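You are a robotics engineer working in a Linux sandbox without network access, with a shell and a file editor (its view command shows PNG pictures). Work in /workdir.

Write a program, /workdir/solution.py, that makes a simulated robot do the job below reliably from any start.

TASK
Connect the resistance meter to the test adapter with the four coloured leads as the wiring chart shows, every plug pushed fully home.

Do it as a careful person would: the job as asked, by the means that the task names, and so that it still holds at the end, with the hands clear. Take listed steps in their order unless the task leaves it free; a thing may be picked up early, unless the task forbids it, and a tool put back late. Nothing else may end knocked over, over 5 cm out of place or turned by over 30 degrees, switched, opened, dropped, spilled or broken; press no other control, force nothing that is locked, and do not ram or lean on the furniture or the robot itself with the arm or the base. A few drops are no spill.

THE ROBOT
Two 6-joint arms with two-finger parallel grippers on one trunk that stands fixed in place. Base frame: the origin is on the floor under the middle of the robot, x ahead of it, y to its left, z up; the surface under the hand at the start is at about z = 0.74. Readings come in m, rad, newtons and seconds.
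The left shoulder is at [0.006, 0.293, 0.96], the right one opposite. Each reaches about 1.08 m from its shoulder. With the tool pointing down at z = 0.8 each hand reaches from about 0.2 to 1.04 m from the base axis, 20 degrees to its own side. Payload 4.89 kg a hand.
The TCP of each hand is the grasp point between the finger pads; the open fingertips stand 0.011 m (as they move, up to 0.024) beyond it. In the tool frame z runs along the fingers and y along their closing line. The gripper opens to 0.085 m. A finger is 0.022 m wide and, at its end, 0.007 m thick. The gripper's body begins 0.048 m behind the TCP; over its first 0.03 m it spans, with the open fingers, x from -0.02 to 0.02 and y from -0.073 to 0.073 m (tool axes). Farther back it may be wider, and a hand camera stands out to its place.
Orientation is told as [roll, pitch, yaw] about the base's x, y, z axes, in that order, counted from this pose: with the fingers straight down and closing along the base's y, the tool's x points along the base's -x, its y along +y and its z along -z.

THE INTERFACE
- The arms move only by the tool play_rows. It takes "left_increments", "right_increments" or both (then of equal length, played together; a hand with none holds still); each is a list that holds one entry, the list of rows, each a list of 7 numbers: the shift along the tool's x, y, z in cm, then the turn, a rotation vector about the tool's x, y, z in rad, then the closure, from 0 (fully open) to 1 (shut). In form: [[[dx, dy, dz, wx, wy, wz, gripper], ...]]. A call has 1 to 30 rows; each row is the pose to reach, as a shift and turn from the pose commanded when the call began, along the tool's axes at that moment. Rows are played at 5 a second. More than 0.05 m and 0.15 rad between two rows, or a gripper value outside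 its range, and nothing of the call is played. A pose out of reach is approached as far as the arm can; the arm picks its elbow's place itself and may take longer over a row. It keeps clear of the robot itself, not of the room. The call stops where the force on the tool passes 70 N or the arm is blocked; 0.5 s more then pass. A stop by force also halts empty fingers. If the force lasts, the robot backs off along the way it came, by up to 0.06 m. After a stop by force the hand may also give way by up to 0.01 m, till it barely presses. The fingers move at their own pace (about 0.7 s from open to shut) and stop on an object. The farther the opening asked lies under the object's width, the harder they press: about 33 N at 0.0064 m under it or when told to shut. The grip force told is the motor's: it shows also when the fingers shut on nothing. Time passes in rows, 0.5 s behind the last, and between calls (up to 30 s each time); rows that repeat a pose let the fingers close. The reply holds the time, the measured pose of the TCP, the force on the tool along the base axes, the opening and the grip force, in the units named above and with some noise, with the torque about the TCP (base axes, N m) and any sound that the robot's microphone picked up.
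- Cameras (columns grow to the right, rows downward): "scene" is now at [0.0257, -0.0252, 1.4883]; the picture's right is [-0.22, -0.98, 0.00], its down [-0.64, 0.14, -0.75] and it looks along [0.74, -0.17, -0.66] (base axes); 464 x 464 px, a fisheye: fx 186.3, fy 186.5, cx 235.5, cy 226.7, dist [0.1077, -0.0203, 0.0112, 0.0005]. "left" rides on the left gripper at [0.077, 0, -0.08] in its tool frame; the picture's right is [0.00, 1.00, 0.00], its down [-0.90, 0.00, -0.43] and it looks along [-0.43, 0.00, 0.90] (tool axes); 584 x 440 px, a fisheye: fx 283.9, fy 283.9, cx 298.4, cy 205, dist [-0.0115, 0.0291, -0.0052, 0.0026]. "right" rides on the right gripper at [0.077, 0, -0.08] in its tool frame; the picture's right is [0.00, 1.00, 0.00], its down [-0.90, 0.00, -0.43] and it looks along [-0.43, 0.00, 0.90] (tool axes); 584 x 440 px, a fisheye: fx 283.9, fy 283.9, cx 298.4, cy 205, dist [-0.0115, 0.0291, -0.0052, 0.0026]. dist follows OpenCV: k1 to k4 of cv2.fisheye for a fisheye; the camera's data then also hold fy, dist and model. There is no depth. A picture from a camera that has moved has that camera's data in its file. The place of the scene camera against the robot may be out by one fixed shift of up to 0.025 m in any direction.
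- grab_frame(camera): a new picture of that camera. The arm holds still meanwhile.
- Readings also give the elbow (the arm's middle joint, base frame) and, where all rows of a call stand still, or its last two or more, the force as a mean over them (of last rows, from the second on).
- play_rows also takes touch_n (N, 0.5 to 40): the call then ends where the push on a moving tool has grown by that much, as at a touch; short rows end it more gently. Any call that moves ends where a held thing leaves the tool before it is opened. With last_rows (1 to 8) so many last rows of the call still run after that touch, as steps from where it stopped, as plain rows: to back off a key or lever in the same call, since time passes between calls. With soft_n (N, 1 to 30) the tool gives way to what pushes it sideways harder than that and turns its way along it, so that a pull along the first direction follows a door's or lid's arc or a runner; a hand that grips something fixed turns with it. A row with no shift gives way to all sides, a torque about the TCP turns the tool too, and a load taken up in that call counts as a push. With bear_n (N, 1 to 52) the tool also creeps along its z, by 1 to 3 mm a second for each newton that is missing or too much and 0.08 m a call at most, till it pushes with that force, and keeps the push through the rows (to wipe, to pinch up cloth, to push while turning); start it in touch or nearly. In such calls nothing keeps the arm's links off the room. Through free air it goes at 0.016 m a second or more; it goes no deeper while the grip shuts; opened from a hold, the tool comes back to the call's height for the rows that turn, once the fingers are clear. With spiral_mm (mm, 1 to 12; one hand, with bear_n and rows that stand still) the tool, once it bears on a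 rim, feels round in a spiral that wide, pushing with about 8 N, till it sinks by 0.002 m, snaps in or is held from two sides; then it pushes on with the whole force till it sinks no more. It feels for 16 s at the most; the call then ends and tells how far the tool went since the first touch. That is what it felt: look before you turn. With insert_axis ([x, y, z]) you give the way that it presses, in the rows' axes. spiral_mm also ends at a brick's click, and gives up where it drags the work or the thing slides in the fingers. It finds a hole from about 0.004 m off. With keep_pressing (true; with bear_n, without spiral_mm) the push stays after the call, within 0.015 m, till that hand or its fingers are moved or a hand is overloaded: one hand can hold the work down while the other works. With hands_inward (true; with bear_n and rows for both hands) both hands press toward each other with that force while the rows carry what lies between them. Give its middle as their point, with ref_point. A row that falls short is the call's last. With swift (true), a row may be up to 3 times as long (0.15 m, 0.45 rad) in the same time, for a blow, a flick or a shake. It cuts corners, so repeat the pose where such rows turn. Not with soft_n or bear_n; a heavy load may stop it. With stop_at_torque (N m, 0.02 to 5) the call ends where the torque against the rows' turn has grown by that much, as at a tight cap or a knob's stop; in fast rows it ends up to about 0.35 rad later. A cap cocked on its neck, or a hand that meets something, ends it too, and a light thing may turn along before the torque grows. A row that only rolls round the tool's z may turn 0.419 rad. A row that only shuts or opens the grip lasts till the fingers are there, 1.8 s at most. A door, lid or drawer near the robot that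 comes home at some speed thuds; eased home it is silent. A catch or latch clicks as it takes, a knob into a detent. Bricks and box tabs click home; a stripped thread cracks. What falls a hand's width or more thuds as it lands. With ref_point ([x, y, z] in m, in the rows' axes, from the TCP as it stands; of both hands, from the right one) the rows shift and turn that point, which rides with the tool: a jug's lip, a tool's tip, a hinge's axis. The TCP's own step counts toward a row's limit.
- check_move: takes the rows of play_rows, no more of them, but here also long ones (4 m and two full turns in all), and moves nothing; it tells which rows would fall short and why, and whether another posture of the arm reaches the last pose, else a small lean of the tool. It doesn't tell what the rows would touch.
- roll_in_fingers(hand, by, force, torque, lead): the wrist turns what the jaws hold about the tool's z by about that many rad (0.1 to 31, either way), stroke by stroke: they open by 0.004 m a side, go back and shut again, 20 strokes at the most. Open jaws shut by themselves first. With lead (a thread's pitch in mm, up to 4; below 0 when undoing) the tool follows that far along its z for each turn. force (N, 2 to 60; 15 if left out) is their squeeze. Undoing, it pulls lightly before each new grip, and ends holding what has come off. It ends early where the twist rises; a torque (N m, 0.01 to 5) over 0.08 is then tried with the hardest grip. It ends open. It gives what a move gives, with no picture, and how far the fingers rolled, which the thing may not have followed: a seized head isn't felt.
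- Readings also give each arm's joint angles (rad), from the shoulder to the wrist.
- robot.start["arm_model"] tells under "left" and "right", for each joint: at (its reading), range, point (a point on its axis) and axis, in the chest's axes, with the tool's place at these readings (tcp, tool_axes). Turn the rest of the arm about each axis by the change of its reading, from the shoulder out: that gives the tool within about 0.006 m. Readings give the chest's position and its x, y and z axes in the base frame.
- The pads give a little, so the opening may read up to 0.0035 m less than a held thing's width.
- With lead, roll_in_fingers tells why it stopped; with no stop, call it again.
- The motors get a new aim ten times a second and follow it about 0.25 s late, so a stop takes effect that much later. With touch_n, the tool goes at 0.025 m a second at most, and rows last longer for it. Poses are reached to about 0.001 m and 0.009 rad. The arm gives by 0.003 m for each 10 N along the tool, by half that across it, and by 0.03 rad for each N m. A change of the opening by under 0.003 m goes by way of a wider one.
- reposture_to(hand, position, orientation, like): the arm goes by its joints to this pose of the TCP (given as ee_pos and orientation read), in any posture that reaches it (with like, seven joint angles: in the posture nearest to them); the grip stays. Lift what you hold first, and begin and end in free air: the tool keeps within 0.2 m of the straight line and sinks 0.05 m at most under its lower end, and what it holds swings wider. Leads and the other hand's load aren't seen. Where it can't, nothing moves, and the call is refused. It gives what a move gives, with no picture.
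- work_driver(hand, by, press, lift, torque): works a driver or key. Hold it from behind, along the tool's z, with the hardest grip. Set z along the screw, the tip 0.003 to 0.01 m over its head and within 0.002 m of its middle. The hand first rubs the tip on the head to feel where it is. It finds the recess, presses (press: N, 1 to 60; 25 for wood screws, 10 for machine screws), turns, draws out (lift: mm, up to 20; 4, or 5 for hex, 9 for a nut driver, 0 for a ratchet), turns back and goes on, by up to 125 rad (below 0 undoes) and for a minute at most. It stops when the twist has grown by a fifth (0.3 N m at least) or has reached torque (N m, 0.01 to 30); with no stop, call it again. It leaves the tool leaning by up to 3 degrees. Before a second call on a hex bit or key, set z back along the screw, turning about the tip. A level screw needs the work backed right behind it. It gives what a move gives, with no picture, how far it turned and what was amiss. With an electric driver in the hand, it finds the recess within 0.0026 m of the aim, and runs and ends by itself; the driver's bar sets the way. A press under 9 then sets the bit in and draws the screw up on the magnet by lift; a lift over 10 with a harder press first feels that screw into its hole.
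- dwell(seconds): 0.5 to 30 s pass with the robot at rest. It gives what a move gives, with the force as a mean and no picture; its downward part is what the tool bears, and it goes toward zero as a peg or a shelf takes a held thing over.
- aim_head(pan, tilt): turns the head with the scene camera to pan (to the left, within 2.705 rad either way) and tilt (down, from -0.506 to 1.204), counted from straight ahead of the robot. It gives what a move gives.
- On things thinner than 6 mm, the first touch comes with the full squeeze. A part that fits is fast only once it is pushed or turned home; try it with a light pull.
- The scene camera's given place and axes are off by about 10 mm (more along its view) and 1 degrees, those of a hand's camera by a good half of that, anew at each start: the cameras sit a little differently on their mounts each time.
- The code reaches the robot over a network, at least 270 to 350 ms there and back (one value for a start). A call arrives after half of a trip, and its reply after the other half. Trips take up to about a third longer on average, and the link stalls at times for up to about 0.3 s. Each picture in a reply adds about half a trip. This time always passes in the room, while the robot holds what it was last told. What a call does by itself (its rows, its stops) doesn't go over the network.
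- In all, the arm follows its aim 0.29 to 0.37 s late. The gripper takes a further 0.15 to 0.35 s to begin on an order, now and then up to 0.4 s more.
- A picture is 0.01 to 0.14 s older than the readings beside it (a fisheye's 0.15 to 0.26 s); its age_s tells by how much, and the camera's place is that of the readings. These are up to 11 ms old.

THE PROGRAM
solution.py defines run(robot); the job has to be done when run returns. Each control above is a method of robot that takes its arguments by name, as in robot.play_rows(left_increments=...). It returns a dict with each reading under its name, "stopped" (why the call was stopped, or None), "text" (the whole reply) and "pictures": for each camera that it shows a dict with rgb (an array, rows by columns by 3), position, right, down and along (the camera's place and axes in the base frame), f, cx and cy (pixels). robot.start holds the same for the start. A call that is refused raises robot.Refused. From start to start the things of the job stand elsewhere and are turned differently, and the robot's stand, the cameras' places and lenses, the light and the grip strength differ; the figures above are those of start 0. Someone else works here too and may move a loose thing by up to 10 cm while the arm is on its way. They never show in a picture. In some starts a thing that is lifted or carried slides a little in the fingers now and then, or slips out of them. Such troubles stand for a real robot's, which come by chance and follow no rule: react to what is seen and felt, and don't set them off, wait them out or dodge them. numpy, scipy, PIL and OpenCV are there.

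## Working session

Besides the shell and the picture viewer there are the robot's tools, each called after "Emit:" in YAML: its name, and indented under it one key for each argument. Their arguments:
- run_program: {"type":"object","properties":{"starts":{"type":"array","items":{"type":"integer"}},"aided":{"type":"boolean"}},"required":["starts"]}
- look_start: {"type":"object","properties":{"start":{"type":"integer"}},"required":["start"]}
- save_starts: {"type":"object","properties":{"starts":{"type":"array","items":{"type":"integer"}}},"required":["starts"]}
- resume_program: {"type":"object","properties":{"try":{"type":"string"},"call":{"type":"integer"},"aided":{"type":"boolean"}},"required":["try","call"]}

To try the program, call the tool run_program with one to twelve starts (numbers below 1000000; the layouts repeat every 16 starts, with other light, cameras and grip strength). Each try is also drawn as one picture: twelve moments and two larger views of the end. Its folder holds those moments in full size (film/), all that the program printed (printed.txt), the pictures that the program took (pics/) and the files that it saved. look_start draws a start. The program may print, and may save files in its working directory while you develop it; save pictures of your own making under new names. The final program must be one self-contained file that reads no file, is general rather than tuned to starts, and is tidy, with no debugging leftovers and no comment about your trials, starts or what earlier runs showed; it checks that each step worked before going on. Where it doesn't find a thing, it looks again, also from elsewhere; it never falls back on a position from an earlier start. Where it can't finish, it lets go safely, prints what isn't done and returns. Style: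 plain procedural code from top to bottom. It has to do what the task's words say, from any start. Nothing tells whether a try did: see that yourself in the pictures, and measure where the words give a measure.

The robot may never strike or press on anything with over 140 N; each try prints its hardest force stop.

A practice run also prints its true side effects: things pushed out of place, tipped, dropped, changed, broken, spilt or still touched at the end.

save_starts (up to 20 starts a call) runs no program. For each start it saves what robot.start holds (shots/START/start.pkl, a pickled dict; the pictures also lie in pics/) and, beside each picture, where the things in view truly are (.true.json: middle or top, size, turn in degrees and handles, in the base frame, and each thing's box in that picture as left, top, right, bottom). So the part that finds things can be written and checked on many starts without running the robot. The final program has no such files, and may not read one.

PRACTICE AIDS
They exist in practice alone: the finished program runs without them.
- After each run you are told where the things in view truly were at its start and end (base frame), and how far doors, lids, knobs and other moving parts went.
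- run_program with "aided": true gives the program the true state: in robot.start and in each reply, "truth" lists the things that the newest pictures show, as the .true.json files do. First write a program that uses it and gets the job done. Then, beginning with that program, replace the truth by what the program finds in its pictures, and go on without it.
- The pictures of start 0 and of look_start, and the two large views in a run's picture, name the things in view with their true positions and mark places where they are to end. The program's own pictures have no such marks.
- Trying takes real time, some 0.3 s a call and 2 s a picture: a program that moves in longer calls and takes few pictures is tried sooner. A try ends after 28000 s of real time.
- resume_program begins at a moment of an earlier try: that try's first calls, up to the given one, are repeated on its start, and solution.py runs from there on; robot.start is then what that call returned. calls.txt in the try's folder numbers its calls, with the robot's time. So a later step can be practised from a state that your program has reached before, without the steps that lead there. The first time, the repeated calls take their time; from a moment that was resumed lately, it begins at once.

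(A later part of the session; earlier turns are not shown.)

```bash
cd /workdir && cat src/70_handling.py
```

```text
# ---------------------------------------------------------------- planning grips

def grip_axes(closing, lean):
    """Tool axes that close along a line and point down, leaning by an angle toward the camera's side."""
    down = unit(closing * closing[2] - UP)
    along = turn(closing * lean) @ down
    return np.column_stack([np.cross(closing, along), closing, along])


def grip_pose(job, plug, axes, shift, gap):
    """The pose with the fingertips low beside the plug's body but clear of what it lies on, or None."""
    tip = plug.centre + np.cross(UP, axes[:, 1]) * shift - UP * 0.005
    position = tip - axes[:, 2] * finger_reach(PLUG_WIDTH)
    lowest = min(placed(hand_points(width), (position, axes))[:, 2].min() for width in (gap, PLUG_WIDTH))
    rise = max(support_under(job, plug.centre) + 0.002 - lowest, 0)
    if rise > 0.005 + FINGER_HALF_WIDTH * abs(axes[2, 0]):
        return None
    return position + UP * rise, axes


def grip_room(job, plug, pose, gap):
    """The least clearance of the hand at a grip on the plug, less the margins that it needs."""
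    points = np.vstack([placed(hand_points(width), pose) for width in (gap, PLUG_WIDTH)])
    others = [plug_block(other) for other in job.loose if np.linalg.norm(other.centre - plug.centre) > 0.012]
    beside = [block for block in fixed_blocks(job) if block_distance(plug.centre - UP * 0.012, block) > 0]
    return min(clearance(points, beside) - 0.004, clearance(points, others) - 0.001)


def lift_in_reach(job, hand, pose):
    return in_reach(job, hand, pose) and in_reach(job, hand, shifted(pose, UP * LIFT))


def inserting_hands(job, colour, socket):
    """The hands that can bring a plug of this colour to the socket."""
    farthest = job.sockets[socket] + ([0.09, 0, 0.12] if anchors_of(job, colour) else [0, 0, 0.05])
    return [hand for hand in HANDS if in_reach(job, hand, (farthest, tool_axes(pitch=-WORKING_LEANS[0])), 0.5)]


def working_grip(job, plug, hands):
    """(hand, pose) of a leaning grip from which the plug can go into a socket, or None."""
    pitch = np.arcsin(plug.axes[2, 0])
    if not -0.65 < pitch < 0.3:
        return None
    for lean, hand in product(WORKING_LEANS, hands):
        axes = grip_axes(unit(np.cross(plug.axes[:, 0], UP)), lean + pitch)
        if lift_in_reach(job, hand, (plug.centre + UP * 0.004 - axes[:, 2] * finger_reach(PLUG_WIDTH), axes)):
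            pose = grip_pose(job, plug, axes, 0.002, OPEN_GAP)
            if pose is not None and grip_room(job, plug, pose, OPEN_GAP) > 0:
                return hand, pose
    return None


def fetching_grips(job, hand, plug):
    """Grips that will do for moving the plug, as (pose, opening), the best first."""
    sides = [unit(axis * [sign, sign, 0]) for axis in plug.axes.T[1:] for sign in (1, -1) if abs(axis[2]) < 0.72]
    shifts = (0, 0.008, -0.008) + ((0.014, -0.014) if abs(plug.axes[2, 0]) < 0.3 else ())
    options = []
    for side, roll, lean in product(sides, (0, 0.12, -0.12, 0.22, -0.22), (0, -0.25, 0.25, -0.5, 0.5)):
        axes = grip_axes(unit(side + UP * roll), lean)
        if in_reach(job, hand, (plug.centre + UP * 0.02, axes), 0.0):
            cost = abs(yaw_of(axes)) * 0.4 + abs(roll) * 5 + abs(lean)
            options += [(cost + abs(shift) * 60 + (OPEN_GAP - gap) * 40, axes, shift, gap)
                        for shift in shifts for gap in (OPEN_GAP, 0.022)]
    for _, axes, shift, gap in sorted(options, key=lambda option: option[0]):
        pose = grip_pose(job, plug, axes, shift, gap)
        if pose is not None and lift_in_reach(job, hand, pose) and grip_room(job, plug, pose, gap) > 0:
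            yield pose, gap


def in_hand(plug, pose):
    """The plug in tool axes, as the closing fingers centre and square it."""
    centre = (plug.centre - pose[0]) @ pose[1] * [1, 0, 1]
    along = unit(plug.axes[:, 0] @ pose[1] * [1, 0, 1])
    side = np.array([0.0, -1.0 if along[0] > 0 else 1.0, 0.0])
    return make_plug(plug.colour, centre, np.column_stack([along, side, np.cross(along, side)]))


# ---------------------------------------------------------------- choosing where to lay a plug

def laying_pose(held, spot):
    """The tool's pose that lays the held plug as the spot shows, as nearly as the grip allows."""
    along = held.axes[:, 0]
    forward = 1 if along[0] > 0 else -1
    lean = np.clip(np.arctan2(along[2], abs(along[0])), -0.6, WORKING_LEANS[0]) * forward
    axes = grip_axes(np.cross(spot.axes[:, 0], UP) * forward, lean)
    depth = -(np.vstack([BODY_CORNERS, PIN_TIP]) @ (axes @ held.axes).T)[:, 2].min()
    return spot.centre + UP * (depth - PLUG_WIDTH / 2) - axes @ held.centre, axes


def clutter(view, spot, colours, margin):
    """The area that leads of these colours seem to cover within a margin around a spot."""
    step = 0.002
    grid = level_grid(np.zeros(3), PLUG_LENGTH / 2 + margin, PLUG_WIDTH / 2 + margin, step)
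    pixels = project(view, spot.centre - UP * 0.005 + grid @ spot.axes.T)
    shown = sample(view.clear, pixels) > 0.5
    return sum(((sample(view.maps[colour], pixels) > 0.6) & shown).sum() for colour in set(colours) - {spot.colour}) * step ** 2


def spots_near(job, source):
    """(cost, pose, turn against its cable) for a plug on the bench; straining the cable or nearing the edge costs."""
    start = source.centre * [1, 1, 0] + UP * (job.table + PLUG_WIDTH / 2)
    along = source.axes[:, 0] * [1, 1, 0]
    tail = start - 0.15 * along
    mates = [plug for plug in job.loose if plug.colour == source.colour]
    options = []
    for x, y in product(job.edge_x + np.arange(0.05, 0.22, 0.015), start[1] + np.arange(-0.36, 0.37, 0.02)):
        centre = np.array([x, y, start[2]])
        tether = max((np.linalg.norm(centre - anchor) for anchor in anchors_of(job, source.colour)), default=0)
        if not on_bench(job, centre) or clearance(centre[None], job.boxes) < 0.03 or tether > CABLE_LENGTH - 0.12:
            continue
        trail = centre - tail
        foremost = min([x] + [mate.centre[0] + x - start[0] for mate in mates])
        cost = (np.linalg.norm(centre - start) + 2 * max(np.linalg.norm(start - tail) - np.linalg.norm(trail), 0)
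                + (4 if mates else 1.5) * max(job.edge_x + 0.1 - foremost, 0) + 2 * max(tether - 0.6 * CABLE_LENGTH, 0))
        for off in np.radians([0, 20, -20, 40, -40, 60, -60]):
            spot = make_plug(source.colour, centre, lying_axes(np.arctan2(trail[1], trail[0]) + off))
            repeats = sum(np.linalg.norm(centre - tried) < 0.035 for tried in job.tried)
            options.append((cost + abs(off) * (0.2 if mates else 0.08) + 0.15 * repeats, spot, off))
    return sorted(options, key=lambda option: option[0])


def free_spot(job, hand, held, source, socket):
    """The pose that lays the held plug where the working grip is possible even if it springs back a little."""
    hands = inserting_hands(job, held.colour, socket)
    others = [plug_block(other) for other in job.loose if other.colour != held.colour]

    def fit_for_use(spot, spring):
        sprung = [make_plug(spot.colour, spot.centre - 0.012 * spot.axes[:, 0], turn(UP * angle) @ spot.axes)
                  for angle in (spring + 0.25, spring - 0.25)]
        pose = laying_pose(held, spot)
        return (all(working_grip(job, plug, hands) for plug in sprung + [spot]) and lift_in_reach(job, hand, pose)
                and clearance(spot.centre[None], others) > 0.025 and grip_room(job, spot, pose, OPEN_GAP) > 0.003)

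    spots, loose = spots_near(job, source), job.loose
    job.loose = [plug for plug in loose if plug.colour != held.colour]
    for springiness in (0.7, 0):
        options = list(islice(((cost + 700 * clutter(job.view, spot, COLOURS, 0.017), spot)
                               for cost, spot, off in spots if fit_for_use(spot, -springiness * off)), 25))
        if options:
            break
    job.loose = loose
    return laying_pose(held, min(options, key=lambda option: option[0])[1]) if options else None


# ---------------------------------------------------------------- picking and laying down

def forget(job, plug):
    job.loose = [other for other in job.loose
                 if other.colour != plug.colour or np.linalg.norm(other.centre - plug.centre) > 0.015]


def misses_at(job, plug):
    """How many grips have failed where the plug lies."""
    return sum(np.linalg.norm(place - plug.centre) < 0.012 for place in job.missed)


def holds_plug(job, hand):
    """Whether the fingers are shut on a plug, across its flats or its corners."""
    return job.gap[hand] == 0 and PLUG_WIDTH - 0.0035 < gap_of(job, hand) < PLUG_WIDTH * np.sqrt(2) + 0.001


def close_on(job, hand, plug):
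    set_gap(job, hand, 0.0)
    if not holds_plug(job, hand):
        raise Trouble(f"the grip on the {plug.colour} plug reads {gap_of(job, hand) * 1000:.1f} mm")
    job.held[hand] = in_hand(plug, measured(job, hand))


def pick(job, hand, plug, pose, gap):
    """Grips the plug where it lies."""
    job.gap[hand], job.source = gap, plug
    job.tangled = clutter(job.view, plug, job.seated.values(), 0.05) > 0.012 ** 2
    job.loose.append(plug)
    job.missed.append(plug.centre)
    travel(job, hand, shifted(pose, UP * LIFT))
    move(job, hand, [shifted(pose, UP * 0.018)], step=0.02)
    stopped = play(job, hand, poses_between(job.aim[hand], pose, 0.005) + [pose], touch_n=5.0)
    if stopped and measured(job, hand)[0][2] > pose[0][2] + 0.003:
        raise Trouble(f"the fingers met something beside the {plug.colour} plug")
    if not stopped:
        make_good(job, hand, pose)
    close_on(job, hand, plug)
    if PLUG_WIDTH + 0.0015 < gap_of(job, hand) < PLUG_WIDTH + 0.004:
        job.held[hand] = None
        raise Trouble(f"a cable is caught beside the {plug.colour} plug")
    job.missed.pop()
    forget(job, plug)


def carry(job, hand, waypoints, rest=0):
    """Moves with a plug in the fingers: slowly and ready to stop if they may have caught another lead as well."""
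    move(job, hand, waypoints, step=0.032, rest=rest, **({"touch_n": 12.0} if job.tangled else {}))
    if not holds_plug(job, hand):
        raise Trouble("the plug slipped out of the fingers")


def held_in_base(job, hand):
    position, axes = measured(job, hand)
    held = job.held[hand]
    return make_plug(held.colour, position + axes @ held.centre, axes @ held.axes)


def let_go(job, hand, depth):
    """Lowers the held plug by the depth, or till it touches something, and lets go of it."""
    poses = poses_between(job.aim[hand], shifted(job.aim[hand], -UP * depth), max(0.004, depth / 28))
    play(job, hand, poses, touch_n=2.5)
    laid = held_in_base(job, hand)
    job.loose.insert(0, laid)
    job.tried.append(laid.centre)
    job.held[hand] = None
    set_gap(job, hand, OPEN_GAP)
    move(job, hand, [shifted(job.aim[hand], UP * LIFT)], step=0.025)


def lay_down(job, hand, pose):
    """Carries the held plug to the pose, as low as is safe, and leaves it there."""
    points = hand_points(PLUG_WIDTH)[::3]
    for height in job.table + np.array([0.06, 0.09, 0.13, 0.17]):
        ends = [(np.append(end[0][:2], max(end[0][2] + 0.02, height)), end[1]) for end in (job.aim[hand], pose)]
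        path = [within_reach(job, hand, between) for between in poses_between(*ends, 0.02)]
        if all(clearance(placed(points, between), fixed_blocks(job)) > 0.025 for between in path):
            break
    carry(job, hand, ends + [shifted(pose, UP * 0.014)])
    let_go(job, hand, 0.015)


def fetch(job, plug, socket):
    """Moves a plug to where it can be taken with the working grip. Returns whether there was a way."""
    first = nearer_hand(job, plug.centre + LEFTWARD * (job.sockets[socket, 1] if socket >= 4 else 0) / 2)
    for hand in (first, other_hand(first)):
        grips = list(islice(fetching_grips(job, hand, plug), 12 + 5 * misses_at(job, plug)))
        for pose, gap in grips[min(5 * misses_at(job, plug), len(grips) - 1)::4]:
            goal = free_spot(job, hand, in_hand(plug, pose), plug, socket)
            if goal is not None:
                pick(job, hand, plug, pose, gap)
                lay_down(job, hand, goal)
                return True
    return False


# ---------------------------------------------------------------- plugging in

def upright_pose(job, hand, tip):
    """The tool's pose that holds the plug upright with its pin's tip at a point."""
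    held = job.held[hand]
    along = held.axes[:, 0]
    axes = tool_axes(pitch=-np.arctan2(along[0], along[2]))
    return tip - axes @ (held.centre + held.axes @ PIN_TIP), axes


def pin_tip(job, hand):
    plug = held_in_base(job, hand)
    return plug.centre + plug.axes @ PIN_TIP


def bring_over(job, hand, socket):
    """Carries the plug to above the socket. A second plug lays its cable behind the empty sockets that it spans."""
    target, start = job.sockets[socket], pin_tip(job, hand)
    colour = job.held[hand].colour
    anchors = anchors_of(job, colour)
    front = target + [-0.05, 0, 0.09 if anchors else 0.06]
    tips = [np.array([min(start[0], front[0]), start[1], front[2]]), front]
    first, last = job.wiring[colour]
    if anchors and any(between not in job.seated for between in range(first + 1, last)):
        behind = target + [0.11, 0, 0.07]
        span = np.linalg.norm((behind - anchors[0])[:2])
        rise = np.sqrt(max((CABLE_LENGTH - 0.12) ** 2 - span ** 2, 0.09 ** 2))
        tips += [np.append(behind[:2], anchors[0][2] + rise), behind]
    tips += [target + UP * 0.045, target + UP * 0.008]
    carry(job, hand, [shifted(job.aim[hand], UP * LIFT)] + [upright_pose(job, hand, tip) for tip in tips])


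def lower_pin(job, hand, point, depth, force):
    """Lowers the pin at a point, to a depth under it or till it meets the force. Returns whether it did."""
    poses = poses_between(job.aim[hand], upright_pose(job, hand, point - UP * depth), 0.002)
    return bool(play(job, hand, poses + poses[-1:], touch_n=force))


def press_down(job, hand):
    play(job, hand, poses_between(job.aim[hand], shifted(job.aim[hand], -UP * 0.036), 0.002), touch_n=PUSH)


def standing_grip(job, socket, colour, rise):
    """The plug that stands the rise out of the socket, and the pose for gripping it."""
    plug = make_plug(colour, job.sockets[socket] + UP * (PLUG_LENGTH / 2 + rise), STANDING_AXES)
    axes = tool_axes(pitch=-WORKING_LEANS[0])
    return plug, (plug.centre - 0.001 * AHEAD - axes[:, 2] * finger_reach(PLUG_WIDTH), axes)


def push_home(job, hand, socket):
    """Lowers the pin into the socket, feeling for the hole if it misses. Returns whether it snapped in.

    The last push comes from a new grip: a plug that is held at a slant jams short of home.
    """
    target = job.sockets[socket]
    job.snapped = False
    if not lower_pin(job, hand, target, 0.011, 6.0):
        press_down(job, hand)
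    if not job.snapped:
        down = [float(value) for value in -UP @ job.aim[hand][1]]
        sank = play(job, hand, [job.aim[hand]] * 3, bear_n=PUSH + 2, spiral_mm=6.0, insert_axis=down)
        if not job.snapped and not (sank and pin_tip(job, hand)[2] < target[2] - 0.008):
            return False
    depth = PIN_LENGTH if job.snapped else min(target[2] - pin_tip(job, hand)[2], PIN_LENGTH)
    plug, pose = standing_grip(job, socket, job.held[hand].colour, PIN_LENGTH - depth)
    set_gap(job, hand, STANDING_GAP)
    move(job, hand, [pose], rest=1)
    close_on(job, hand, plug)
    press_down(job, hand)
    return job.snapped


def sweep(job, hand, socket, direction):
    """Comes in anew and draws the pin over the box to push cables off the socket, backward (1) or forward (-1)."""
    target = job.sockets[socket]
    start, end = target + [-0.022 * direction, 0.005, 0], target + [0.04 if direction > 0 else -0.027, 0.005, 0]
    approach = [[-0.09, 0, 0.08], [-0.09, 0, 0.012]] if direction > 0 else [[0.09, 0, 0.08], [0.04, 0, 0.03]]
    tips = [target + UP * 0.08] + [target + shift for shift in approach] + [start + UP * 0.012]
    carry(job, hand, [upright_pose(job, hand, tip) for tip in tips])
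    lower_pin(job, hand, start, 0.008, 2.5)
    height = min(pin_tip(job, hand)[2] - target[2], 0.002) + 0.0008
    poses = [job.aim[hand]]
    for point in (start, end, target):
        poses += poses_between(poses[-1], upright_pose(job, hand, point + UP * height), 0.0055)
    play(job, hand, poses[1:], touch_n=8.0)
    carry(job, hand, [upright_pose(job, hand, target + UP * (height + 0.002))])


def wipe(job, socket):
    """Pushes a loose cable off the socket and over the box's front edge with the closed fingertips."""
    start = job.sockets[socket] + [0.036, 0, finger_reach(0.0)], TOOL_DOWN
    job.gap["right"] = 0.0
    travel(job, "right", shifted(start, UP * LIFT))
    move(job, "right", [shifted(start, UP * 0.012)], step=0.02)
    play(job, "right", poses_between(job.aim["right"], shifted(start, -UP * 0.006), 0.002), touch_n=3.0)
    start = shifted(start, UP * (min(measured(job, "right")[0][2] - start[0][2], 0.002) + 0.001))
    play(job, "right", [start] + poses_between(start, shifted(start, -0.085 * AHEAD), 0.005), touch_n=10.0)
    job.gap["right"] = OPEN_GAP
    move(job, "right", [shifted(job.aim["right"], UP * LIFT)], step=0.025)


def release_standing(job, hand, socket):
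    """Lets go of the plug in its socket and draws the hand back."""
    job.seated[socket] = job.held[hand].colour
    job.held[hand], job.tangled = None, False
    set_gap(job, hand, STANDING_GAP)
    aim = job.aim[hand]
    move(job, hand, [shifted(aim, -0.08 * aim[1][:, 2])], step=0.025, rest=1)


def grip_standing(job, hand, socket, rise=0.0):
    """Grips the plug that stands in the socket, the rise out of it."""
    plug, pose = standing_grip(job, socket, job.seated[socket], rise)
    job.gap[hand], job.source = STANDING_GAP, plug
    travel(job, hand, shifted(pose, -0.06 * pose[1][:, 2]))
    move(job, hand, [pose], step=0.012)
    close_on(job, hand, plug)
    del job.seated[socket]


def unplug(job, hand, socket, rise=0.0):
    grip_standing(job, hand, socket, rise)
    carry(job, hand, [shifted(job.aim[hand], UP * 0.028)])


def least_rise(job, hand, socket, view, enough):
    """How far the plug stands out of its socket at most, by the view and by looks from both sides; None if none shows it.

    A cable in front of a plug makes it seem taller, so the looking ends with a value that is low enough.
    """
    place, rises = job.sockets[socket], []
    for yaw in (None, 0.35, -0.35):
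        if yaw is not None:
            view = look(job, hand, place + UP * PLUG_LENGTH, 0.19, [(0, -1.0, yaw), (0, -0.85, yaw)], of_bench=False)
        rise = None if view is None else height_above_home(view, place, job.seated[socket])
        if rise is not None:
            rises.append(rise)
            if rise < enough:
                break
    return min(rises, default=None)


def hang_out(job, hand, socket):
    """Lifts the held lead off everything, sets its other end down beside the boxes and comes back to the socket."""
    colour, target = job.held[hand].colour, job.sockets[socket]
    outward = 1 if socket < 4 else -1
    spot = np.array([job.edge_x + 0.12, job.sockets[0 if socket < 4 else 7, 1] + outward * 0.13, job.table])
    tips = [target + UP * 0.1, target + UP * 0.4, spot + UP * 0.52]
    carry(job, hand, [upright_pose(job, hand, tip) for tip in tips], rest=8)
    laid = make_plug(colour, spot, lying_axes(outward * np.pi / 2))
    job.loose = [plug for plug in job.loose if plug.colour != colour] + [laid]
    job.source = make_plug(colour, spot + 0.12 * AHEAD + 0.1 * laid.axes[:, 0], laid.axes)
    tips = [spot + UP * 0.38, target + [-0.06, outward * 0.06, 0.12], target + UP * 0.045, target + UP * 0.008]
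    carry(job, hand, [upright_pose(job, hand, tip) for tip in tips])


def seat(job, hand, socket):
    """Pushes the plug that is held above the socket home, clearing cables from under it if need be."""
    colour = job.held[hand].colour
    for attempt in range(3 if anchors_of(job, colour) else 4):
        if attempt == 3:
            job.tangled = True
            hang_out(job, hand, socket)
        elif attempt:
            sweep(job, hand, socket, 1 if attempt == 1 else -1)
        if push_home(job, hand, socket):
            release_standing(job, hand, socket)
            rise = least_rise(job, hand, socket, take_view(job, hand, False), BLOCKED_RISE)
            if rise is None or rise < BLOCKED_RISE:
                return
            unplug(job, hand, socket, rise)
        else:
            carry(job, hand, [shifted(job.aim[hand], UP * 0.025)])
    raise Blocked(f"the {colour} plug doesn't go home in {SOCKET_NAMES[socket]}")


def lay_out(job, colour):
    """Unplugs a lead's first end to lift the other out of where it is and lay it on the open bench."""
    socket = next(socket for socket in job.seated if job.seated[socket] == colour)
    unplug(job, "right", socket)
    hang_out(job, "right", socket)
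    seat(job, "right", socket)
```

```bash
cd /workdir && cat src/10_head.py src/50_motion.py; tail -60 runs/023_start82/log.txt
```

```text
"""Connects a resistance meter to its test adapter with four banana leads, as the wiring chart shows.

The hand cameras are calibrated on the sockets, and the wiring is read from the chart. A plug lies
flat and has to go in upright, so a hand grips it leaning about 45 degrees one way and inserts it
leaning the other way. A plug that can't be gripped so is first laid on a free spot.
"""
from functools import lru_cache
from itertools import combinations, islice, product
from types import SimpleNamespace

import cv2
import numpy as np
from scipy.optimize import least_squares, minimize
from scipy.spatial.transform import Rotation

COLOURS = ("red", "yellow", "green", "black")
SOCKET_NAMES = ("FORCE HI", "SENSE HI", "SENSE LO", "FORCE LO", "A", "B", "C", "D")
HANDS = ("right", "left")
AHEAD, LEFTWARD, UP = np.eye(3)

# Sizes of the equipment, in metres.
PLUG_WIDTH, PLUG_LENGTH, PIN_LENGTH, SLEEVE_LENGTH = 0.014, 0.034, 0.018, 0.0094
CABLE_LENGTH = 0.46
SOCKET_PITCH, RING_RADIUS = 0.044, 0.0087
BOX_FRONT, BOX_BACK, BOX_HALF_WIDTH = 0.030, 0.110, 0.095
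METER_HEIGHT, ADAPTER_HEIGHT = 0.0556, 0.0456
BENCH_FRONT, BENCH_HALF_WIDTH = 0.215, 0.55
CHART_ROW_PITCH = 0.048

# The robot.
TOOL_DOWN = np.diag([-1.0, 1.0, -1.0])
CAMERA_AT = np.array([0.077, 0.0, -0.08])
CAMERA_AXES = np.array([[0.0, 1.0, 0.0], [-0.9031, 0.0, -0.4295], [-0.4295, 0.0, 0.9031]]).T
FULL_GAP, FINGER_HALF_WIDTH = 0.085, 0.011
NOMINAL_TABLE = 0.74

# How plugs are handled: the openings for a lying and a standing one, the first lift, the working grip's leans.
OPEN_GAP, STANDING_GAP, LIFT, WORKING_LEANS = 0.03, 0.026, 0.05, np.radians([45, 35])

# The push on a plug; how high one may seem to stand and still be home, and how high one with a cable under it stands.
PUSH, HOME_TOLERANCE, BLOCKED_RISE = 20.0, 0.0012, 0.002

# Seconds after which no further plug is taken up.
PATIENCE = 4000


class Trouble(Exception):
    """A step didn't work out."""


class Blocked(Trouble):
    """A plug doesn't go all the way into its socket."""


class Missing(Trouble):
    """No plug of a lead lies where it can be taken."""


# ---------------------------------------------------------------- geometry

def unit(v):
    return np.asarray(v, float) / np.linalg.norm(v)


def heading(angle):
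    return np.array([np.cos(angle), np.sin(angle), 0.0])


def turn(rotation_vector):
    return Rotation.from_rotvec(rotation_vector).as_matrix()


def turn_between(first, second):
    """The rotation vector from one orientation to another, in the first one's axes."""
    return Rotation.from_matrix(first.T @ second).as_rotvec()


def tool_axes(roll=0.0, pitch=0.0, yaw=0.0):
    return Rotation.from_euler("xyz", [roll, pitch, yaw]).as_matrix() @ TOOL_DOWN


# ---------------------------------------------------------------- cameras

def make_view(picture, mount):
    """A hand camera's picture with the tool's pose and the camera's pose on the calibrated mount."""
    given = np.column_stack([picture["right"], picture["down"], picture["along"]])
    axes = Rotation.from_matrix(given @ CAMERA_AXES.T).as_matrix()
    view = SimpleNamespace(rgb=np.asarray(picture["rgb"], np.float32), dist=np.asarray(picture["dist"]),
                           focal=np.array([picture["f"], picture["fy"]]),
                           centre=np.array([picture["cx"], picture["cy"]]),
                           tcp=np.asarray(picture["position"]) - axes @ CAMERA_AT, tool=axes)
    set_mount(view, mount)
    return view


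def set_mount(view, mount):
    view.eye = view.tcp + view.tool @ (CAMERA_AT + mount[:3])
    view.axes = view.tool @ turn(mount[3:]) @ CAMERA_AXES


def project(view, points):
    q = (np.asarray(points) - view.eye) @ view.axes
    radius = np.hypot(q[..., 0], q[..., 1])
    angle = np.arctan2(radius, q[..., 2])
    bent = angle * np.polyval([*view.dist[::-1], 1.0], angle ** 2)
    return view.centre + view.focal * q[..., :2] * (bent / np.maximum(radius, 1e-9))[..., None]


def sight_lines(view, pixels):
    xy = (np.asarray(pixels, float) - view.centre) / view.focal
    bent = np.maximum(np.linalg.norm(xy, axis=-1, keepdims=True), 1e-9)
    angle = bent
    for _ in range(12):
        angle = bent / np.polyval([*view.dist[::-1], 1.0], angle ** 2)
    return np.concatenate([xy / bent * np.sin(angle), np.cos(angle)], axis=-1) @ view.axes.T


def on_level(view, pixels, height):
    """Where the pixels' lines of sight meet a level plane."""
    lines = sight_lines(view, pixels)
    return view.eye + lines * ((height - view.eye[2]) / lines[..., 2:])


def sample(image, pixels):
    """The image's values at the pixels, 0 outside it."""
    pixels = np.asarray(pixels, np.float32)
    grid = pixels if pixels.ndim == 3 else pixels.reshape(1, -1, 2)
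    values = cv2.remap(image, grid[..., 0], grid[..., 1], cv2.INTER_LINEAR)
    return values.reshape(pixels.shape[:-1] + image.shape[2:])


def level_grid(centre, half_x, half_y, step):
    """Points of a level rectangle: x grows with the row, y with the column."""
    xs = np.arange(-round(half_x / step), round(half_x / step) + 1) * step
    ys = np.arange(-round(half_y / step), round(half_y / step) + 1) * step
    x, y = np.meshgrid(xs, ys, indexing="ij")
    return np.asarray(centre) + np.stack([x, y, np.zeros_like(x)], axis=-1)


def peaks(score, least, spacing):
    """(row, column) of the local maxima above a least score, the best first."""
    top = cv2.dilate(score, np.ones((spacing, spacing), np.uint8))
    rows, columns = np.nonzero((score >= top) & (score > least))
    order = np.argsort(-score[rows, columns])
    return list(zip(rows[order], columns[order]))


# ---------------------------------------------------------------- reach and clearance

def in_reach(job, hand, pose, least_bend=0.28):
    """Whether the arm gets to the pose in its usual posture, clear of its joints' ends."""
    arm = job.arms[hand]
    position, axes = pose
    pan_axis, shoulder_axis = arm.axis[0], arm.axis[1]
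    wrist = position - axes[:, 2] * np.linalg.norm(arm.tcp - arm.wrist) - arm.point[0]
    offset = (arm.wrist - arm.point[0]) @ shoulder_axis
    radius = np.hypot(wrist[0], wrist[1])
    if radius < 0.3:
        return False
    pan = np.arctan2(wrist[1], wrist[0]) - np.arcsin(offset / radius)
    across = heading(pan + np.pi / 2)
    link = np.cross(axes[:, 2], across)
    if np.linalg.norm(link) < 0.4:
        return False
    forearm_end = wrist - offset * across - unit(link) * arm.wrist_link
    span = np.linalg.norm(forearm_end)
    bend = (span ** 2 - arm.upper ** 2 - arm.fore ** 2) / (2 * arm.upper * arm.fore)
    return bend < np.cos(least_bend) and abs(yaw_of(axes) - pan) < 2.7


def within_reach(job, hand, pose):
    """The pose, drawn toward the arm's base as far as it takes to reach it."""
    inward = unit((job.arms[hand].point[0] - pose[0]) * [1, 1, 0])
    drawn = (shifted(pose, inward * distance) for distance in np.arange(0, 0.3, 0.01))
    return next((option for option in drawn if in_reach(job, hand, option, 0.2)), pose)


def describe_arm(start, hand):
    """The arm's dimensions, in the base frame, from the robot's own model of it."""
    model = start["arm_model"][hand]
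    point = np.array(model["point"]) + start["chest position"]
    axis = np.array(model["axis"])
    tcp = np.array(model["tcp"]) + start["chest position"]

    def between(first, second):
        return np.linalg.norm(np.cross(point[second] - point[first], axis[1]))

    wrist = point[5] + axis[5] * ((point[6] - point[5]) @ axis[5])
    return SimpleNamespace(point=point, axis=axis, tcp=tcp, wrist=wrist, upper=between(1, 3), fore=between(3, 4),
                           wrist_link=np.linalg.norm(wrist - point[5]))


def yaw_of(axes):
    return np.arctan2(-axes[0, 1], axes[1, 1])


def finger_reach(gap):
    """How far the fingertips stand beyond the TCP: they swing forward as they close."""
    return 0.011 + np.sqrt(0.0575 ** 2 - (0.037 - (FULL_GAP - gap) / 2) ** 2) - 0.044


@lru_cache
def hand_points(gap):
    """Points on the outside of the fingers, the gripper's body and its camera, in tool axes."""
    tip, inner = finger_reach(gap), gap / 2
    sections = np.array([[tip, inner, inner + 0.007, 0.011], [tip - 0.034, inner, inner + 0.015, 0.013],
                         [tip - 0.051, inner, inner + 0.031, 0.02], [-0.07, 0, 0.071, 0.02],
                         [-0.078, 0, 0.055, 0.048], [-0.14, 0, 0.048, 0.048], [-0.24, 0, 0.06, 0.06]])
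    points = []
    for first, second in zip(sections, sections[1:]):
        for z, near, far, half in np.linspace(first, second, 6):
            points += [[x, side * y, z] for x in np.linspace(-half, half, 5)
                       for y in np.linspace(near, far, 4) for side in (-1, 1)]
    points += [CAMERA_AT + [x, y, z] for x in (-0.025, 0, 0.025) for y in (-0.025, 0, 0.025) for z in (-0.04, -0.015, 0.012)]
    return np.array(points)


def placed(points, pose):
    return pose[0] + points @ pose[1].T


def block_distance(points, block):
    centre, axes, half = block
    beyond = np.abs((points - centre) @ axes) - half
    return np.linalg.norm(np.maximum(beyond, 0), axis=-1) + np.minimum(beyond.max(axis=-1), 0)


def clearance(points, blocks):
    return min((block_distance(points, block).min() for block in blocks), default=np.inf)


def box_block(four, height):
    """The box under a row of four sockets."""
    side = unit(four[0] - four[3]) * np.sign(four[0, 1] - four[3, 1])
    back = np.cross(side, UP)
    centre = four.mean(axis=0) + back * (BOX_BACK - BOX_FRONT) / 2 - UP * height / 2
    return centre, np.column_stack([back, side, UP]), np.array([(BOX_BACK + BOX_FRONT) / 2, BOX_HALF_WIDTH, height / 2])


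def plug_block(plug):
    return plug.centre + plug.axes[:, 0] * 0.004, plug.axes, np.array([0.031, PLUG_WIDTH / 2, PLUG_WIDTH / 2])


def fixed_blocks(job):
    """The boxes, the part on the adapter, the chart and the plugs that stand in their sockets."""
    if job.sockets is None:
        return []
    centre, axes, half = job.boxes[1]
    blocks = job.boxes + [(centre + axes @ [0.045, 0, half[2]], axes, np.array([0.022, 0.028, 0.036])),
                          (np.array([job.chart_x + 0.05, centre[1], job.table]), np.eye(3), np.array([0.13, 0.6, 0.45]))]
    return blocks + [(job.sockets[socket], np.eye(3), np.array([0.008, 0.008, 0.06])) for socket in job.seated]


def support_under(job, point):
    """The height of the bench or box under a point."""
    for centre, axes, half in job.boxes:
        if (np.abs((point - centre) @ axes) < half)[:2].all():
            return centre[2] + half[2]
    return job.table


# ---------------------------------------------------------------- moving

def measured(job, hand):
    return np.array(job.reading[hand + "_ee_pos"], float), tool_axes(*job.reading[hand + "_orientation"])


def gap_of(job, hand):
    return job.reading[hand + "_finger_gap"]


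def shifted(pose, shift):
    return pose[0] + shift, pose[1]


def poses_between(first, last, step, turn_step=0.135):
    """Evenly spaced poses up to the last one; the wrist never turns through its back position."""
    yaws = yaw_of(first[1]), yaw_of(last[1])
    leans = [turn(-yaw * UP) @ pose[1] for yaw, pose in zip(yaws, (first, last))]
    lean = turn_between(*leans)
    angle = np.linalg.norm((yaws[1] - yaws[0]) * UP + leans[0] @ lean) + 0.15 * np.linalg.norm(lean)
    count = int(np.ceil(max(np.linalg.norm(last[0] - first[0]) / step, angle / turn_step, 1)))
    return [(first[0] + (last[0] - first[0]) * share,
             turn((yaws[0] + (yaws[1] - yaws[0]) * share) * UP) @ leans[0] @ turn(lean * share))
            for share in np.arange(1, count + 1) / count]


def play(job, hand, poses, **options):
    """One call through these poses. Returns why it stopped, or None."""
    position, axes = job.aim[hand]
    closure = float(1 - job.gap[hand] / FULL_GAP)
    rows = [[*map(float, (pose[0] - position) @ axes * 100), *map(float, turn_between(axes, pose[1])), closure]
            for pose in poses]
    try:
        job.reading = job.robot.play_rows(**{hand + "_increments": [rows]}, **options)
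    except job.robot.Refused as refusal:
        raise Trouble(f"a move of the {hand} hand was refused: {refusal}") from refusal
    job.snapped |= any(line.startswith("heard") and "snap" in line for line in job.reading["text"].splitlines())
    now = measured(job, hand)
    astray = np.linalg.norm(now[0] - poses[-1][0]) > 0.018 or np.linalg.norm(turn_between(now[1], poses[-1][1])) > 0.07
    job.aim[hand] = now if job.reading["stopped"] or astray or "bear_n" in options else poses[-1]
    return job.reading["stopped"] or ("it fell short" if astray and "bear_n" not in options else None)


def move(job, hand, waypoints, step=0.045, rest=0, **options):
    """Through the waypoints in free air, then still for so many rows."""
    poses = [job.aim[hand]]
    for leg in zip(poses + waypoints, waypoints):
        for pose in poses_between(*leg, step):
            poses += poses_between(poses[-1], within_reach(job, hand, pose), 0.048, 0.145)
    poses = poses[1:] + poses[-1:] * rest
    while poses:
        start = job.aim[hand][1]
        count = next((k for k, pose in enumerate(poses[:30]) if np.linalg.norm(turn_between(start, pose[1])) > 2.4), 30)
        stopped = play(job, hand, poses[:count], **options)
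        if stopped:
            raise Trouble(f"the {hand} hand stopped on its way: {stopped}")
        poses = poses[count:]


def set_gap(job, hand, gap):
    job.gap[hand] = gap
    play(job, hand, [job.aim[hand]] * 2)


def make_good(job, hand, pose):
    """Aims beyond the pose by as much as the arm has stayed short of it."""
    error = pose[0] - measured(job, hand)[0]
    if np.linalg.norm(error) > 0.002:
        play(job, hand, [shifted(job.aim[hand], 0.8 * error)] * 2, touch_n=5.0)


def overhead(job, hand, pose):
    """An upright pose above the given one and above all that stands on the bench."""
    return within_reach(job, hand, (np.append(pose[0][:2], max(pose[0][2], job.table + 0.21)), tool_axes(yaw=yaw_of(pose[1]))))


def route(job, hand, goal):
    """Waypoints to the goal: straight if that is clear, else over the top."""
    start = job.aim[hand]
    blocks, points = fixed_blocks(job), hand_points(job.gap[hand])[::3]
    rise, descent = overhead(job, hand, start), overhead(job, hand, goal)
    room = min(0.025, *(0.8 * clearance(placed(points, pose), blocks) for pose in (start, goal)))
    for waypoints in ([goal], [descent, goal], [rise, goal]):
        poses = [pose for leg in zip([start] + waypoints, waypoints) for pose in poses_between(*leg, 0.02)]
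        if all(in_reach(job, hand, pose, 0.2) and clearance(placed(points, pose), blocks) > room for pose in poses):
            return waypoints
    return [rise, descent, goal]


def park(job, hand):
    """Takes the hand up and out of the other one's way."""
    base = job.arms[hand].point[0]
    goal = np.array([base[0] + 0.5, base[1] * (1.1 if hand == "left" else 1.7), job.table + 0.28]), TOOL_DOWN
    if np.linalg.norm(job.aim[hand][0] - goal[0]) > 0.02:
        move(job, hand, route(job, hand, goal))


def other_hand(hand):
    return HANDS[1 - HANDS.index(hand)]


def travel(job, hand, goal, rest=0):
    park(job, other_hand(hand))
    move(job, hand, route(job, hand, goal), rest=rest)


# ---------------------------------------------------------------- looking

def take_view(job, hand, of_bench=True):
    view = make_view(job.robot.grab_frame(camera=hand)["pictures"][hand], job.mount[hand])
    view.clear, view.boxes = clear_of_hand(view), job.boxes
    if of_bench:
        job.grey[hand] = bench_grey(view)
    view.maps = colour_maps(view, job.grey[hand])
    return view


def viewing_pose(target, axes, distance):
    """The tool's pose that has the target well ahead of the fingers in the picture."""
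    line = np.array([-np.sin(0.2), 0, np.cos(0.2)])
    return target - axes @ (distance * line + CAMERA_AT), axes


def look(job, hand, target, distance, leans, keep_in_sight=(), of_bench=True):
    """A view of the target from the first of the (roll, pitch, yaw) that is in reach and unhindered."""
    blocks = fixed_blocks(job)
    for lean in leans:
        pose = viewing_pose(target, tool_axes(*lean), distance)
        eye = placed(CAMERA_AT, pose)
        if (in_reach(job, hand, pose) and clearance(placed(hand_points(job.gap[hand]), pose), blocks) > 0.02
                and all(clearance(np.linspace(point, eye, 40), blocks) > 0 for point in keep_in_sight)):
            travel(job, hand, pose, rest=1)
            return take_view(job, hand, of_bench)
    return None


def look_down(job, hand, target, distance=0.33):
    toward = target - job.arms[hand].point[0]
    yaw = np.arctan2(toward[1], toward[0])
    return look(job, hand, target, distance, [(0, 0.1, 0), (0, -0.05, 0), (0, -0.05, yaw), (0, -0.25, yaw), (0, -0.5, yaw)])


[ 623.8 v50 c245]    play r 2 {} ([ 665.3 -453.8  786.2], rpy[ 0.  35.5 44.1]) err [ 0.6 -0.   0.2] [-1.9  7.9 -4.3] F [-0.1, -0.1, 1.0] gap 0.0301  
[ 626.0 v50 c246]    play r 5 {'touch_n': 5.0} ([ 665.3 -453.8  768.2], rpy[ 0.  35.5 44.1]) err [ 0.2  0.3 -0.2] [-1.9  5.9 -4.3] F [-0.7, -0.5, -0.2] gap 0.0301  
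[ 628.1 v50 c247]    play r 2 {} ([ 665.3 -453.8  768.2], rpy[ 0.  35.5 44.1]) err [ 0.2  0.3 -0.2] [-1.9  5.9 -4.3] F [0.9, 0.6, 0.9] gap 0.0143  
[ 628.1 v50 c247] pick (right, <red [ 656.5 -462.2  750.4] a[-71. -69. -17.] m0.01>, ([ 665.3 -453.8  768.2], rpy[ 0.  35.5 44.1]), 0.0300) -> None 
[ 653.5 v50 c248]    play r 30 {'touch_n': 12.0} ([756.2 -98.7 920.7], rpy[  0.  -44.7  -0. ]) err [ 0.4 -1.3 -0.8] [-2.1  8.5 -2.1] F [-0.4, 0.1, -0.7] gap 0.0143  
[ 657.8 v50 c249]    play r 4 {'touch_n': 12.0} ([789.5 -98.7 853.7], rpy[  0.  -44.7  -0. ]) err [ 0.4 -0.3 -1.1] [-2.1  6.5 -2.1] F [0.3, -1.0, 0.0] gap 0.0143  
[ 657.8 v50 c249] bring_over (right, 0) -> None 
[ 661.2 v50 c250]    play r 11 {'touch_n': 6.0} ([789.5 -98.7 834.7], rpy[  0.  -44.7  -0. ]) err [-0.2 -0.4  0.9] [-0.8 -0.5 -2.8] F [1.7, -2.5, 2.4] gap 0.0143  
[ 664.5 v50 c251]    play r 19 {'touch_n': 20.0} ([789.5 -98.7 798.7], rpy[  0.  -44.7  -0. ]) err [-0.7 -0.6 28.6] [  0.  -11.5   0. ] F [0.1, -1.0, 2.9] gap 0.0143 row 12 (right hand): touch ['heard: snap']
[ 666.3 v50 c252]    play r 2 {} ([788.8 -99.3 827.3], rpy[  0.  -45.3   0. ]) err [-0.1  0.6 -0.6] [ 0. 18.  0.] F [-0.6, 0.3, 0.5] gap 0.0268  
[ 667.8 v50 c253]    play r 2 {} ([786.5 -98.7 829.8], rpy[  0. -45.   0.]) err [-0.5  1.1  0.1] [ 0.  12.4  0. ] F [-0.1, 0.0, -0.4] gap 0.0268  
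[ 669.6 v50 c254]    play r 2 {} ([786.5 -98.7 829.8], rpy[  0. -45.   0.]) err [-0.3  0.4 -0.1] [ 2.  12.4 -0. ] F [0.3, -2.1, 0.7] gap 0.0138  
[ 671.9 v50 c255]    play r 19 {'touch_n': 20.0} ([786.5 -98.7 793.8], rpy[  0. -45.   0.]) err [-0.5  0.1 35.7] [-0.1  5.4  5. ] F [-2.1, 0.1, 3.1] gap 0.0138 row 7 (right hand): touch 
[ 671.9 v50 c255] push_home (right, 0) -> True 
[ 673.7 v50 c256]    play r 2 {} ([786.  -98.6 829.5], rpy[  0.3 -44.7  -0.4]) err [ 0.8  0.9 -0.3] [-0.4 12.  -8.6] F [-0.1, 0.3, 0.6] gap 0.026  
[ 675.7 v50 c257]    play r 5 {} ([729.7 -98.6 886.4], rpy[  0.3 -44.7  -0.4]) err [ 1.4  0.6 -0.9] [-0.4 12.  -8.6] F [-0.7, -0.9, 0.4] gap 0.0257  
[ 675.7 v51 c258]    view r seat 
[ 675.7 v51 c258] height_above_home ([804.8 -98.7 795.5], red) -> 0.0002 
[ 675.7 v51 c258] ===== inspect seated {3: 'black', 5: 'black', 1: 'yellow', 4: 'yellow', 7: 'green', 2: 'green', 6: 'red', 0: 'red'}
[ 679.5 v51 c259]    play r 9 {} ([ 848.5 -164.7  956.9], rpy[-0.   5.7  0. ]) err [ 3.2 -0.1 -0.7] [ 2.7 12.  -7. ] F [-0.4, -0.3, -1.0] gap 0.0257  
[ 679.5 v52 c260]    view r inspect 
[ 683.4 v52 c261]    play r 11 {} ([ 727.4 -164.7  923.5], rpy[ -0.  -57.3   0. ]) err [1.6 0.6 0.3] [-4.4 16.  -8.8] F [0.2, -0.9, 0.0] gap 0.0257  
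[ 683.4 v53 c262]    view r inspect 
[ 683.4 v53 c262] height_above_home ([804.8 -98.7 795.5], red) -> 0.0007 
[ 683.4 v53 c262] height_above_home ([ 804.8 -142.7  795.5], yellow) -> 0.0009 
[ 683.4 v53 c262] height_above_home ([ 804.9 -186.7  795.5], green) -> 0.0008 
[ 683.4 v53 c262] height_above_home ([ 804.9 -230.7  795.5], black) -> None 
[ 686.7 v53 c263]    play r 4 {} ([ 740.9 -254.1  919.9], rpy[ -0.  -57.3  20.1]) err [ 1.6  1.1 -0.4] [-4.4 12.  -5.5] F [0.4, 0.0, -0.8] gap 0.0257  
[ 686.7 v54 c264]    view r least_rise 
[ 686.7 v54 c264] height_above_home ([ 804.9 -230.7  795.5], black) -> 0.0009 
[ 690.8 v54 c265]    play r 11 {} ([ 848.7 -394.6  947. ], rpy[ 0.   5.7 -0. ]) err [ 3.6  0.3 -0.5] [ 2.4 14.  -4. ] F [0.6, 0.2, 0.7] gap 0.0257  
[ 690.8 v55 c266]    view r inspect 
[ 694.9 v55 c267]    play r 11 {} ([ 727.5 -394.6  913.6], rpy[ -0.  -57.3   0. ]) err [2.2 0.9 0.2] [-3.7 12.  -1.1] F [0.2, -0.5, 0.3] gap 0.0257  
[ 694.9 v56 c268]    view r inspect 
[ 694.9 v56 c268] height_above_home ([ 805.  -328.7  785.5], yellow) -> 0.0001 
[ 694.9 v56 c268] height_above_home ([ 805.  -372.7  785.5], black) -> 0.0014 
[ 697.7 v56 c269]    play r 4 {} ([ 741.  -396.   909.9], rpy[  0.  -57.3  20.1]) err [3.6 1.6 1. ] [-4.7 11.  -4.4] F [-0.3, 0.0, 0.2] gap 0.0257  
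[ 697.7 v57 c270]    view r least_rise 
[ 697.7 v57 c270] height_above_home ([ 805.  -372.7  785.5], black) -> -0.0001 
[ 697.7 v57 c270] height_above_home ([ 805.  -416.6  785.5], red) -> 0.0012 
[ 697.7 v57 c270] height_above_home ([ 805.  -460.5  785.5], green) -> 0.0017 
[ 700.6 v57 c271]    play r 3 {} ([ 741.  -483.9  909.9], rpy[  0.  -57.3  20.1]) err [ 4.9  0.9 -0. ] [-4.7 11.  -4.4] F [0.3, -0.1, 0.3] gap 0.0257  
[ 700.6 v58 c272]    view r least_rise 
[ 700.6 v58 c272] height_above_home ([ 805.  -460.5  785.5], green) -> 0.0012 
[ 703.9 v58 c273]    play r 7 {} ([ 741.  -437.2  909.9], rpy[ -0.  -57.3 -20.1]) err [3.1 0.8 1. ] [ -2.8  13.9 -11. ] F [0.2, 0.1, 0.1] gap 0.0257  
[ 703.9 v59 c274]    view r least_rise 
[ 703.9 v59 c274] height_above_home ([ 805.  -460.5  785.5], green) -> 0.0017 
[ 706.8 v59 c275]    play r 4 {} ([ 744.3 -460.5  862.3], rpy[ -0. -45.   0.]) err [1.2 0.4 0.9] [ 1.9  7.4 -2.1] F [-0.7, 0.5, -0.1] gap 0.0257  
[ 708.8 v59 c276]    play r 5 {} ([ 786.7 -460.5  819.8], rpy[ -0. -45.   0.]) err [1.8 0.6 2. ] [-8.5  7.4 -8.5] F [-2.1, 1.6, 3.7] gap 0.026  
[ 715.0 v59 c277]    play r 2 {} ([ 786.7 -460.5  819.8], rpy[ -0. -45.   0.]) err [1.2 1.9 2.3] [-6.3  5.4 -6.4] F [-2.0, 2.9, 4.9] gap 0.0157  
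[ 715.0 v59 c277] grip_standing (right, 7) -> None 
[ 717.7 v59 c278]    play r 19 {'touch_n': 20.0} ([ 786.7 -460.5  783.8], rpy[ -0. -45.   0.]) err [ 2.3  1.8 38.2] [-5.9 -3.6 -9.9] F [-2.0, 1.9, 4.0] gap 0.0157 row 8 (right hand): touch 
[ 719.9 v59 c279]    play r 2 {} ([ 789.  -458.7  822. ], rpy[ -0.2 -45.2   0.8]) err [-0.1  0.1  0.3] [-1.1 -2.  -2.1] F [-0.6, -0.5, 1.7] gap 0.0254  
[ 722.0 v59 c280]    play r 5 {} ([ 732.2 -459.2  878.4], rpy[ -0.2 -45.2   0.8]) err [ 1.4 -3.  -1.5] [ 4.5 19.   3.5] F [-0.1, -0.7, -0.2] gap 0.0254  
[ 722.0 v59 c280] inspect () -> None cpu 3.0
[ 724.8 v59 c281]    play r 8 {} ([ 559.9 -714.  1019.9], rpy[-0.  0. -0.]) err [ 0.2 -1.6  3. ] [ 2. 14.  7.] F [0.2, -0.5, -1.0] gap 0.0254  
[ 728.5 v59 c282]    play r 13 {} ([ 844.2 -279.7 1034.2], rpy[ 0.  -2.9  0. ]) err [ 4.9  1.4 -3.6] [ 2.4 18.   9. ] F [-0.3, -0.2, 0.3] gap 0.0254  
[ 728.5 v60 c283]    view r run 
[ 728.5 v60 c283] END {3: 'black', 5: 'black', 1: 'yellow', 4: 'yellow', 2: 'green', 6: 'red', 0: 'red', 7: 'green'}
[ 732.8 v60 c284]    play r 12 {} ([ 559.9 -714.  1019.9], rpy[-0.  0. -0.]) err [-1.1  0.5  4.1] [ 2. 14.  5.] F [-0.3, -0.5, 0.0] gap 0.0254  
```

```bash
cd /workdir && cat tmp/show.py | head -30; cat src/40_plugs.py | sed -n 130,201p; ls runs/023_start82 | head; python3 tmp/show.py runs/023_start82 tmp/a.png 2 1.3 56 57 59 60
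```

```text
# usage: show.py run_dir out cols scale n1 n2 ...   (views from views.pkl)
import sys,pickle,cv2,numpy as np
V={v['n']:v for v in pickle.load(open(sys.argv[1]+'/views.pkl','rb'))}
out=sys.argv[2]; cols=int(sys.argv[3]); sc=float(sys.argv[4]); ims=[]
for a in sys.argv[5:]:
    crop=None
    if ':' in a:
        a,c=a.split(':'); crop=list(map(int,c.split(',')))
    n=int(a); n=max(V)+1+n if n<0 else n
    im=cv2.imdecode(V[n]['pic']['png'],1)
    if crop: im=im[crop[1]:crop[3],crop[0]:crop[2]]
    im=cv2.resize(im,None,fx=sc,fy=sc,interpolation=cv2.INTER_CUBIC if sc>1 else cv2.INTER_AREA)
    cv2.putText(im,f"{n} {V[n]['who'][0]}",(5,18),0,0.6,(0,255,255),1); ims.append(im)
H=max(i.shape[0] for i in ims);W=max(i.shape[1] for i in ims)
rows=(len(ims)+cols-1)//cols
o=np.zeros((rows*H,cols*W,3),np.uint8)
for k,i in enumerate(ims): o[k//cols*H:k//cols*H+i.shape[0],k%cols*W:k%cols*W+i.shape[1]]=i
cv2.imwrite(out,o)
    mask, disc = (rough > 0.5).astype(np.float32), cv2.getStructuringElement(cv2.MORPH_ELLIPSE, (7, 7))
    inner, outer = [cv2.GaussianBlur(rgb * core[..., None], (0, 0), 2.5) / (cv2.GaussianBlur(core, (0, 0), 2.5)[..., None] + 1e-6)
                    for core in (cv2.erode(mask, disc), cv2.erode(1 - mask, disc))]
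    share = ((rgb - outer) * (inner - outer)).sum(axis=2) / (((inner - outer) ** 2).sum(axis=2) + 1)
    return np.where(cv2.dilate(mask, disc) > cv2.erode(mask, disc), np.clip(share, 0, 1), mask)


def height_above_home(view, socket, colour):
    """How far a plug of this colour stands out of the socket at this place; None if the view doesn't show one."""
    side = unit(np.cross(UP, socket - view.eye))
    across, up = np.meshgrid(np.arange(-0.013, 0.0131, 0.0005), np.arange(0.024, 0.052, 0.0005))
    grid = project(view, socket + across[..., None] * side + up[..., None] * UP)
    seen = coverage(sample(view.rgb, grid), sample(view.maps[colour], grid)).ravel()
    others = np.max([sample(view.maps[other], grid) for other in COLOURS[:3] if other != colour], axis=0)
    weight = 1 - cv2.dilate(others, np.ones((5, 5), np.uint8)).ravel()

    def misfit(x):
        rise, aside, spin = (x - 10) * [0.001, 0.001, 0.2]
        centre = socket + side * aside + UP * (PLUG_LENGTH / 2 + rise)
        depth = depth_inside(view, centre, turn(UP * spin) @ STANDING_AXES, grid.reshape(-1, 2), 0.004)
        return weight * (ramp(depth, -1.4, 1.4) - seen)

    fit = min((least_squares(misfit, [10 + rise, 10, 10 + spin], diff_step=0.005, bounds=([6, 7, 0], [24, 13, 20]),
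                             loss="soft_l1", f_scale=0.2) for rise, spin in ((0, 0), (4, 0), (1, 3))), key=lambda fit: fit.cost)
    return (fit.x[0] - 10) * 0.001 if weight.mean() > 0.6 and fit.cost < 0.03 * len(seen) else None


# ---------------------------------------------------------------- cables in pictures

def cable_lines(values):
    """For 16 directions and each pixel of a millimetre map, how much cable runs on to both sides of it."""
    lines = []
    for angle in np.arange(16) * np.pi / 16:
        kernel = np.zeros((29, 29), np.float32)
        for reach in range(6, 15):
            kernel[round(14 + reach * np.sin(angle)), round(14 + reach * np.cos(angle))] += 1 / 9
        lines.append(np.minimum(cv2.filter2D(values, -1, kernel), cv2.filter2D(values, -1, np.flip(kernel))))
    return np.array(lines)


def crossings(view, table):
    """(upper colour, lower colour) for each place where two cables cross on the bench."""
    pixels = project(view, level_grid(on_level(view, view.centre - [0, 60], table + 0.003), 0.2, 0.22, 0.001))
    maps = {colour: sample(view.maps[colour] * view.clear, pixels) for colour in COLOURS}
    lines = {colour: cable_lines(values) for colour, values in maps.items()}
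    runs = {colour: (along.max(axis=0), along.argmax(axis=0)) for colour, along in lines.items()}
    found = []
    for pair in combinations(COLOURS, 2):
        (first, first_way), (second, second_way) = runs[pair[0]], runs[pair[1]]
        crossed = (np.minimum(first, second) > 0.24) & (np.abs((first_way - second_way + 8) % 16 - 8) > 1)
        found += [sorted(pair, key=lambda colour: -maps[colour][spot] / runs[colour][0][spot])
                  for spot in peaks(first * second * crossed, 0.12, 15)]
    return found


def cable_area(view, socket, colour):
    """How many square millimetres of a colour show close around a socket's ring, leaving out the print behind it."""
    points = level_grid(socket - 0.005 * AHEAD, 0.014, 0.019, 0.001).reshape(-1, 3)
    pixels = project(view, points[np.linalg.norm(points - socket, axis=1) > RING_RADIUS + 0.002])
    return sample(view.maps[colour] * view.clear, pixels).sum()


def cables_on_sockets(view, sockets):
    """(socket, colour) for cables that lie close to sockets; black can't be told from the print there."""
    found = []
    for index, socket in enumerate(sockets):
        points = level_grid(socket, 0.022, 0.022, 0.001).reshape(-1, 3)
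        pixels = project(view, points[np.linalg.norm(points - socket, axis=1) > RING_RADIUS + 0.004])
        found += [(index, colour) for colour in COLOURS[:3] if sample(view.maps[colour] * view.clear, pixels).sum() > 30]
    return found


calls.txt
film
film.png
log.txt
pics
printed.txt
snaps.pkl
solution.py
views.pkl
```

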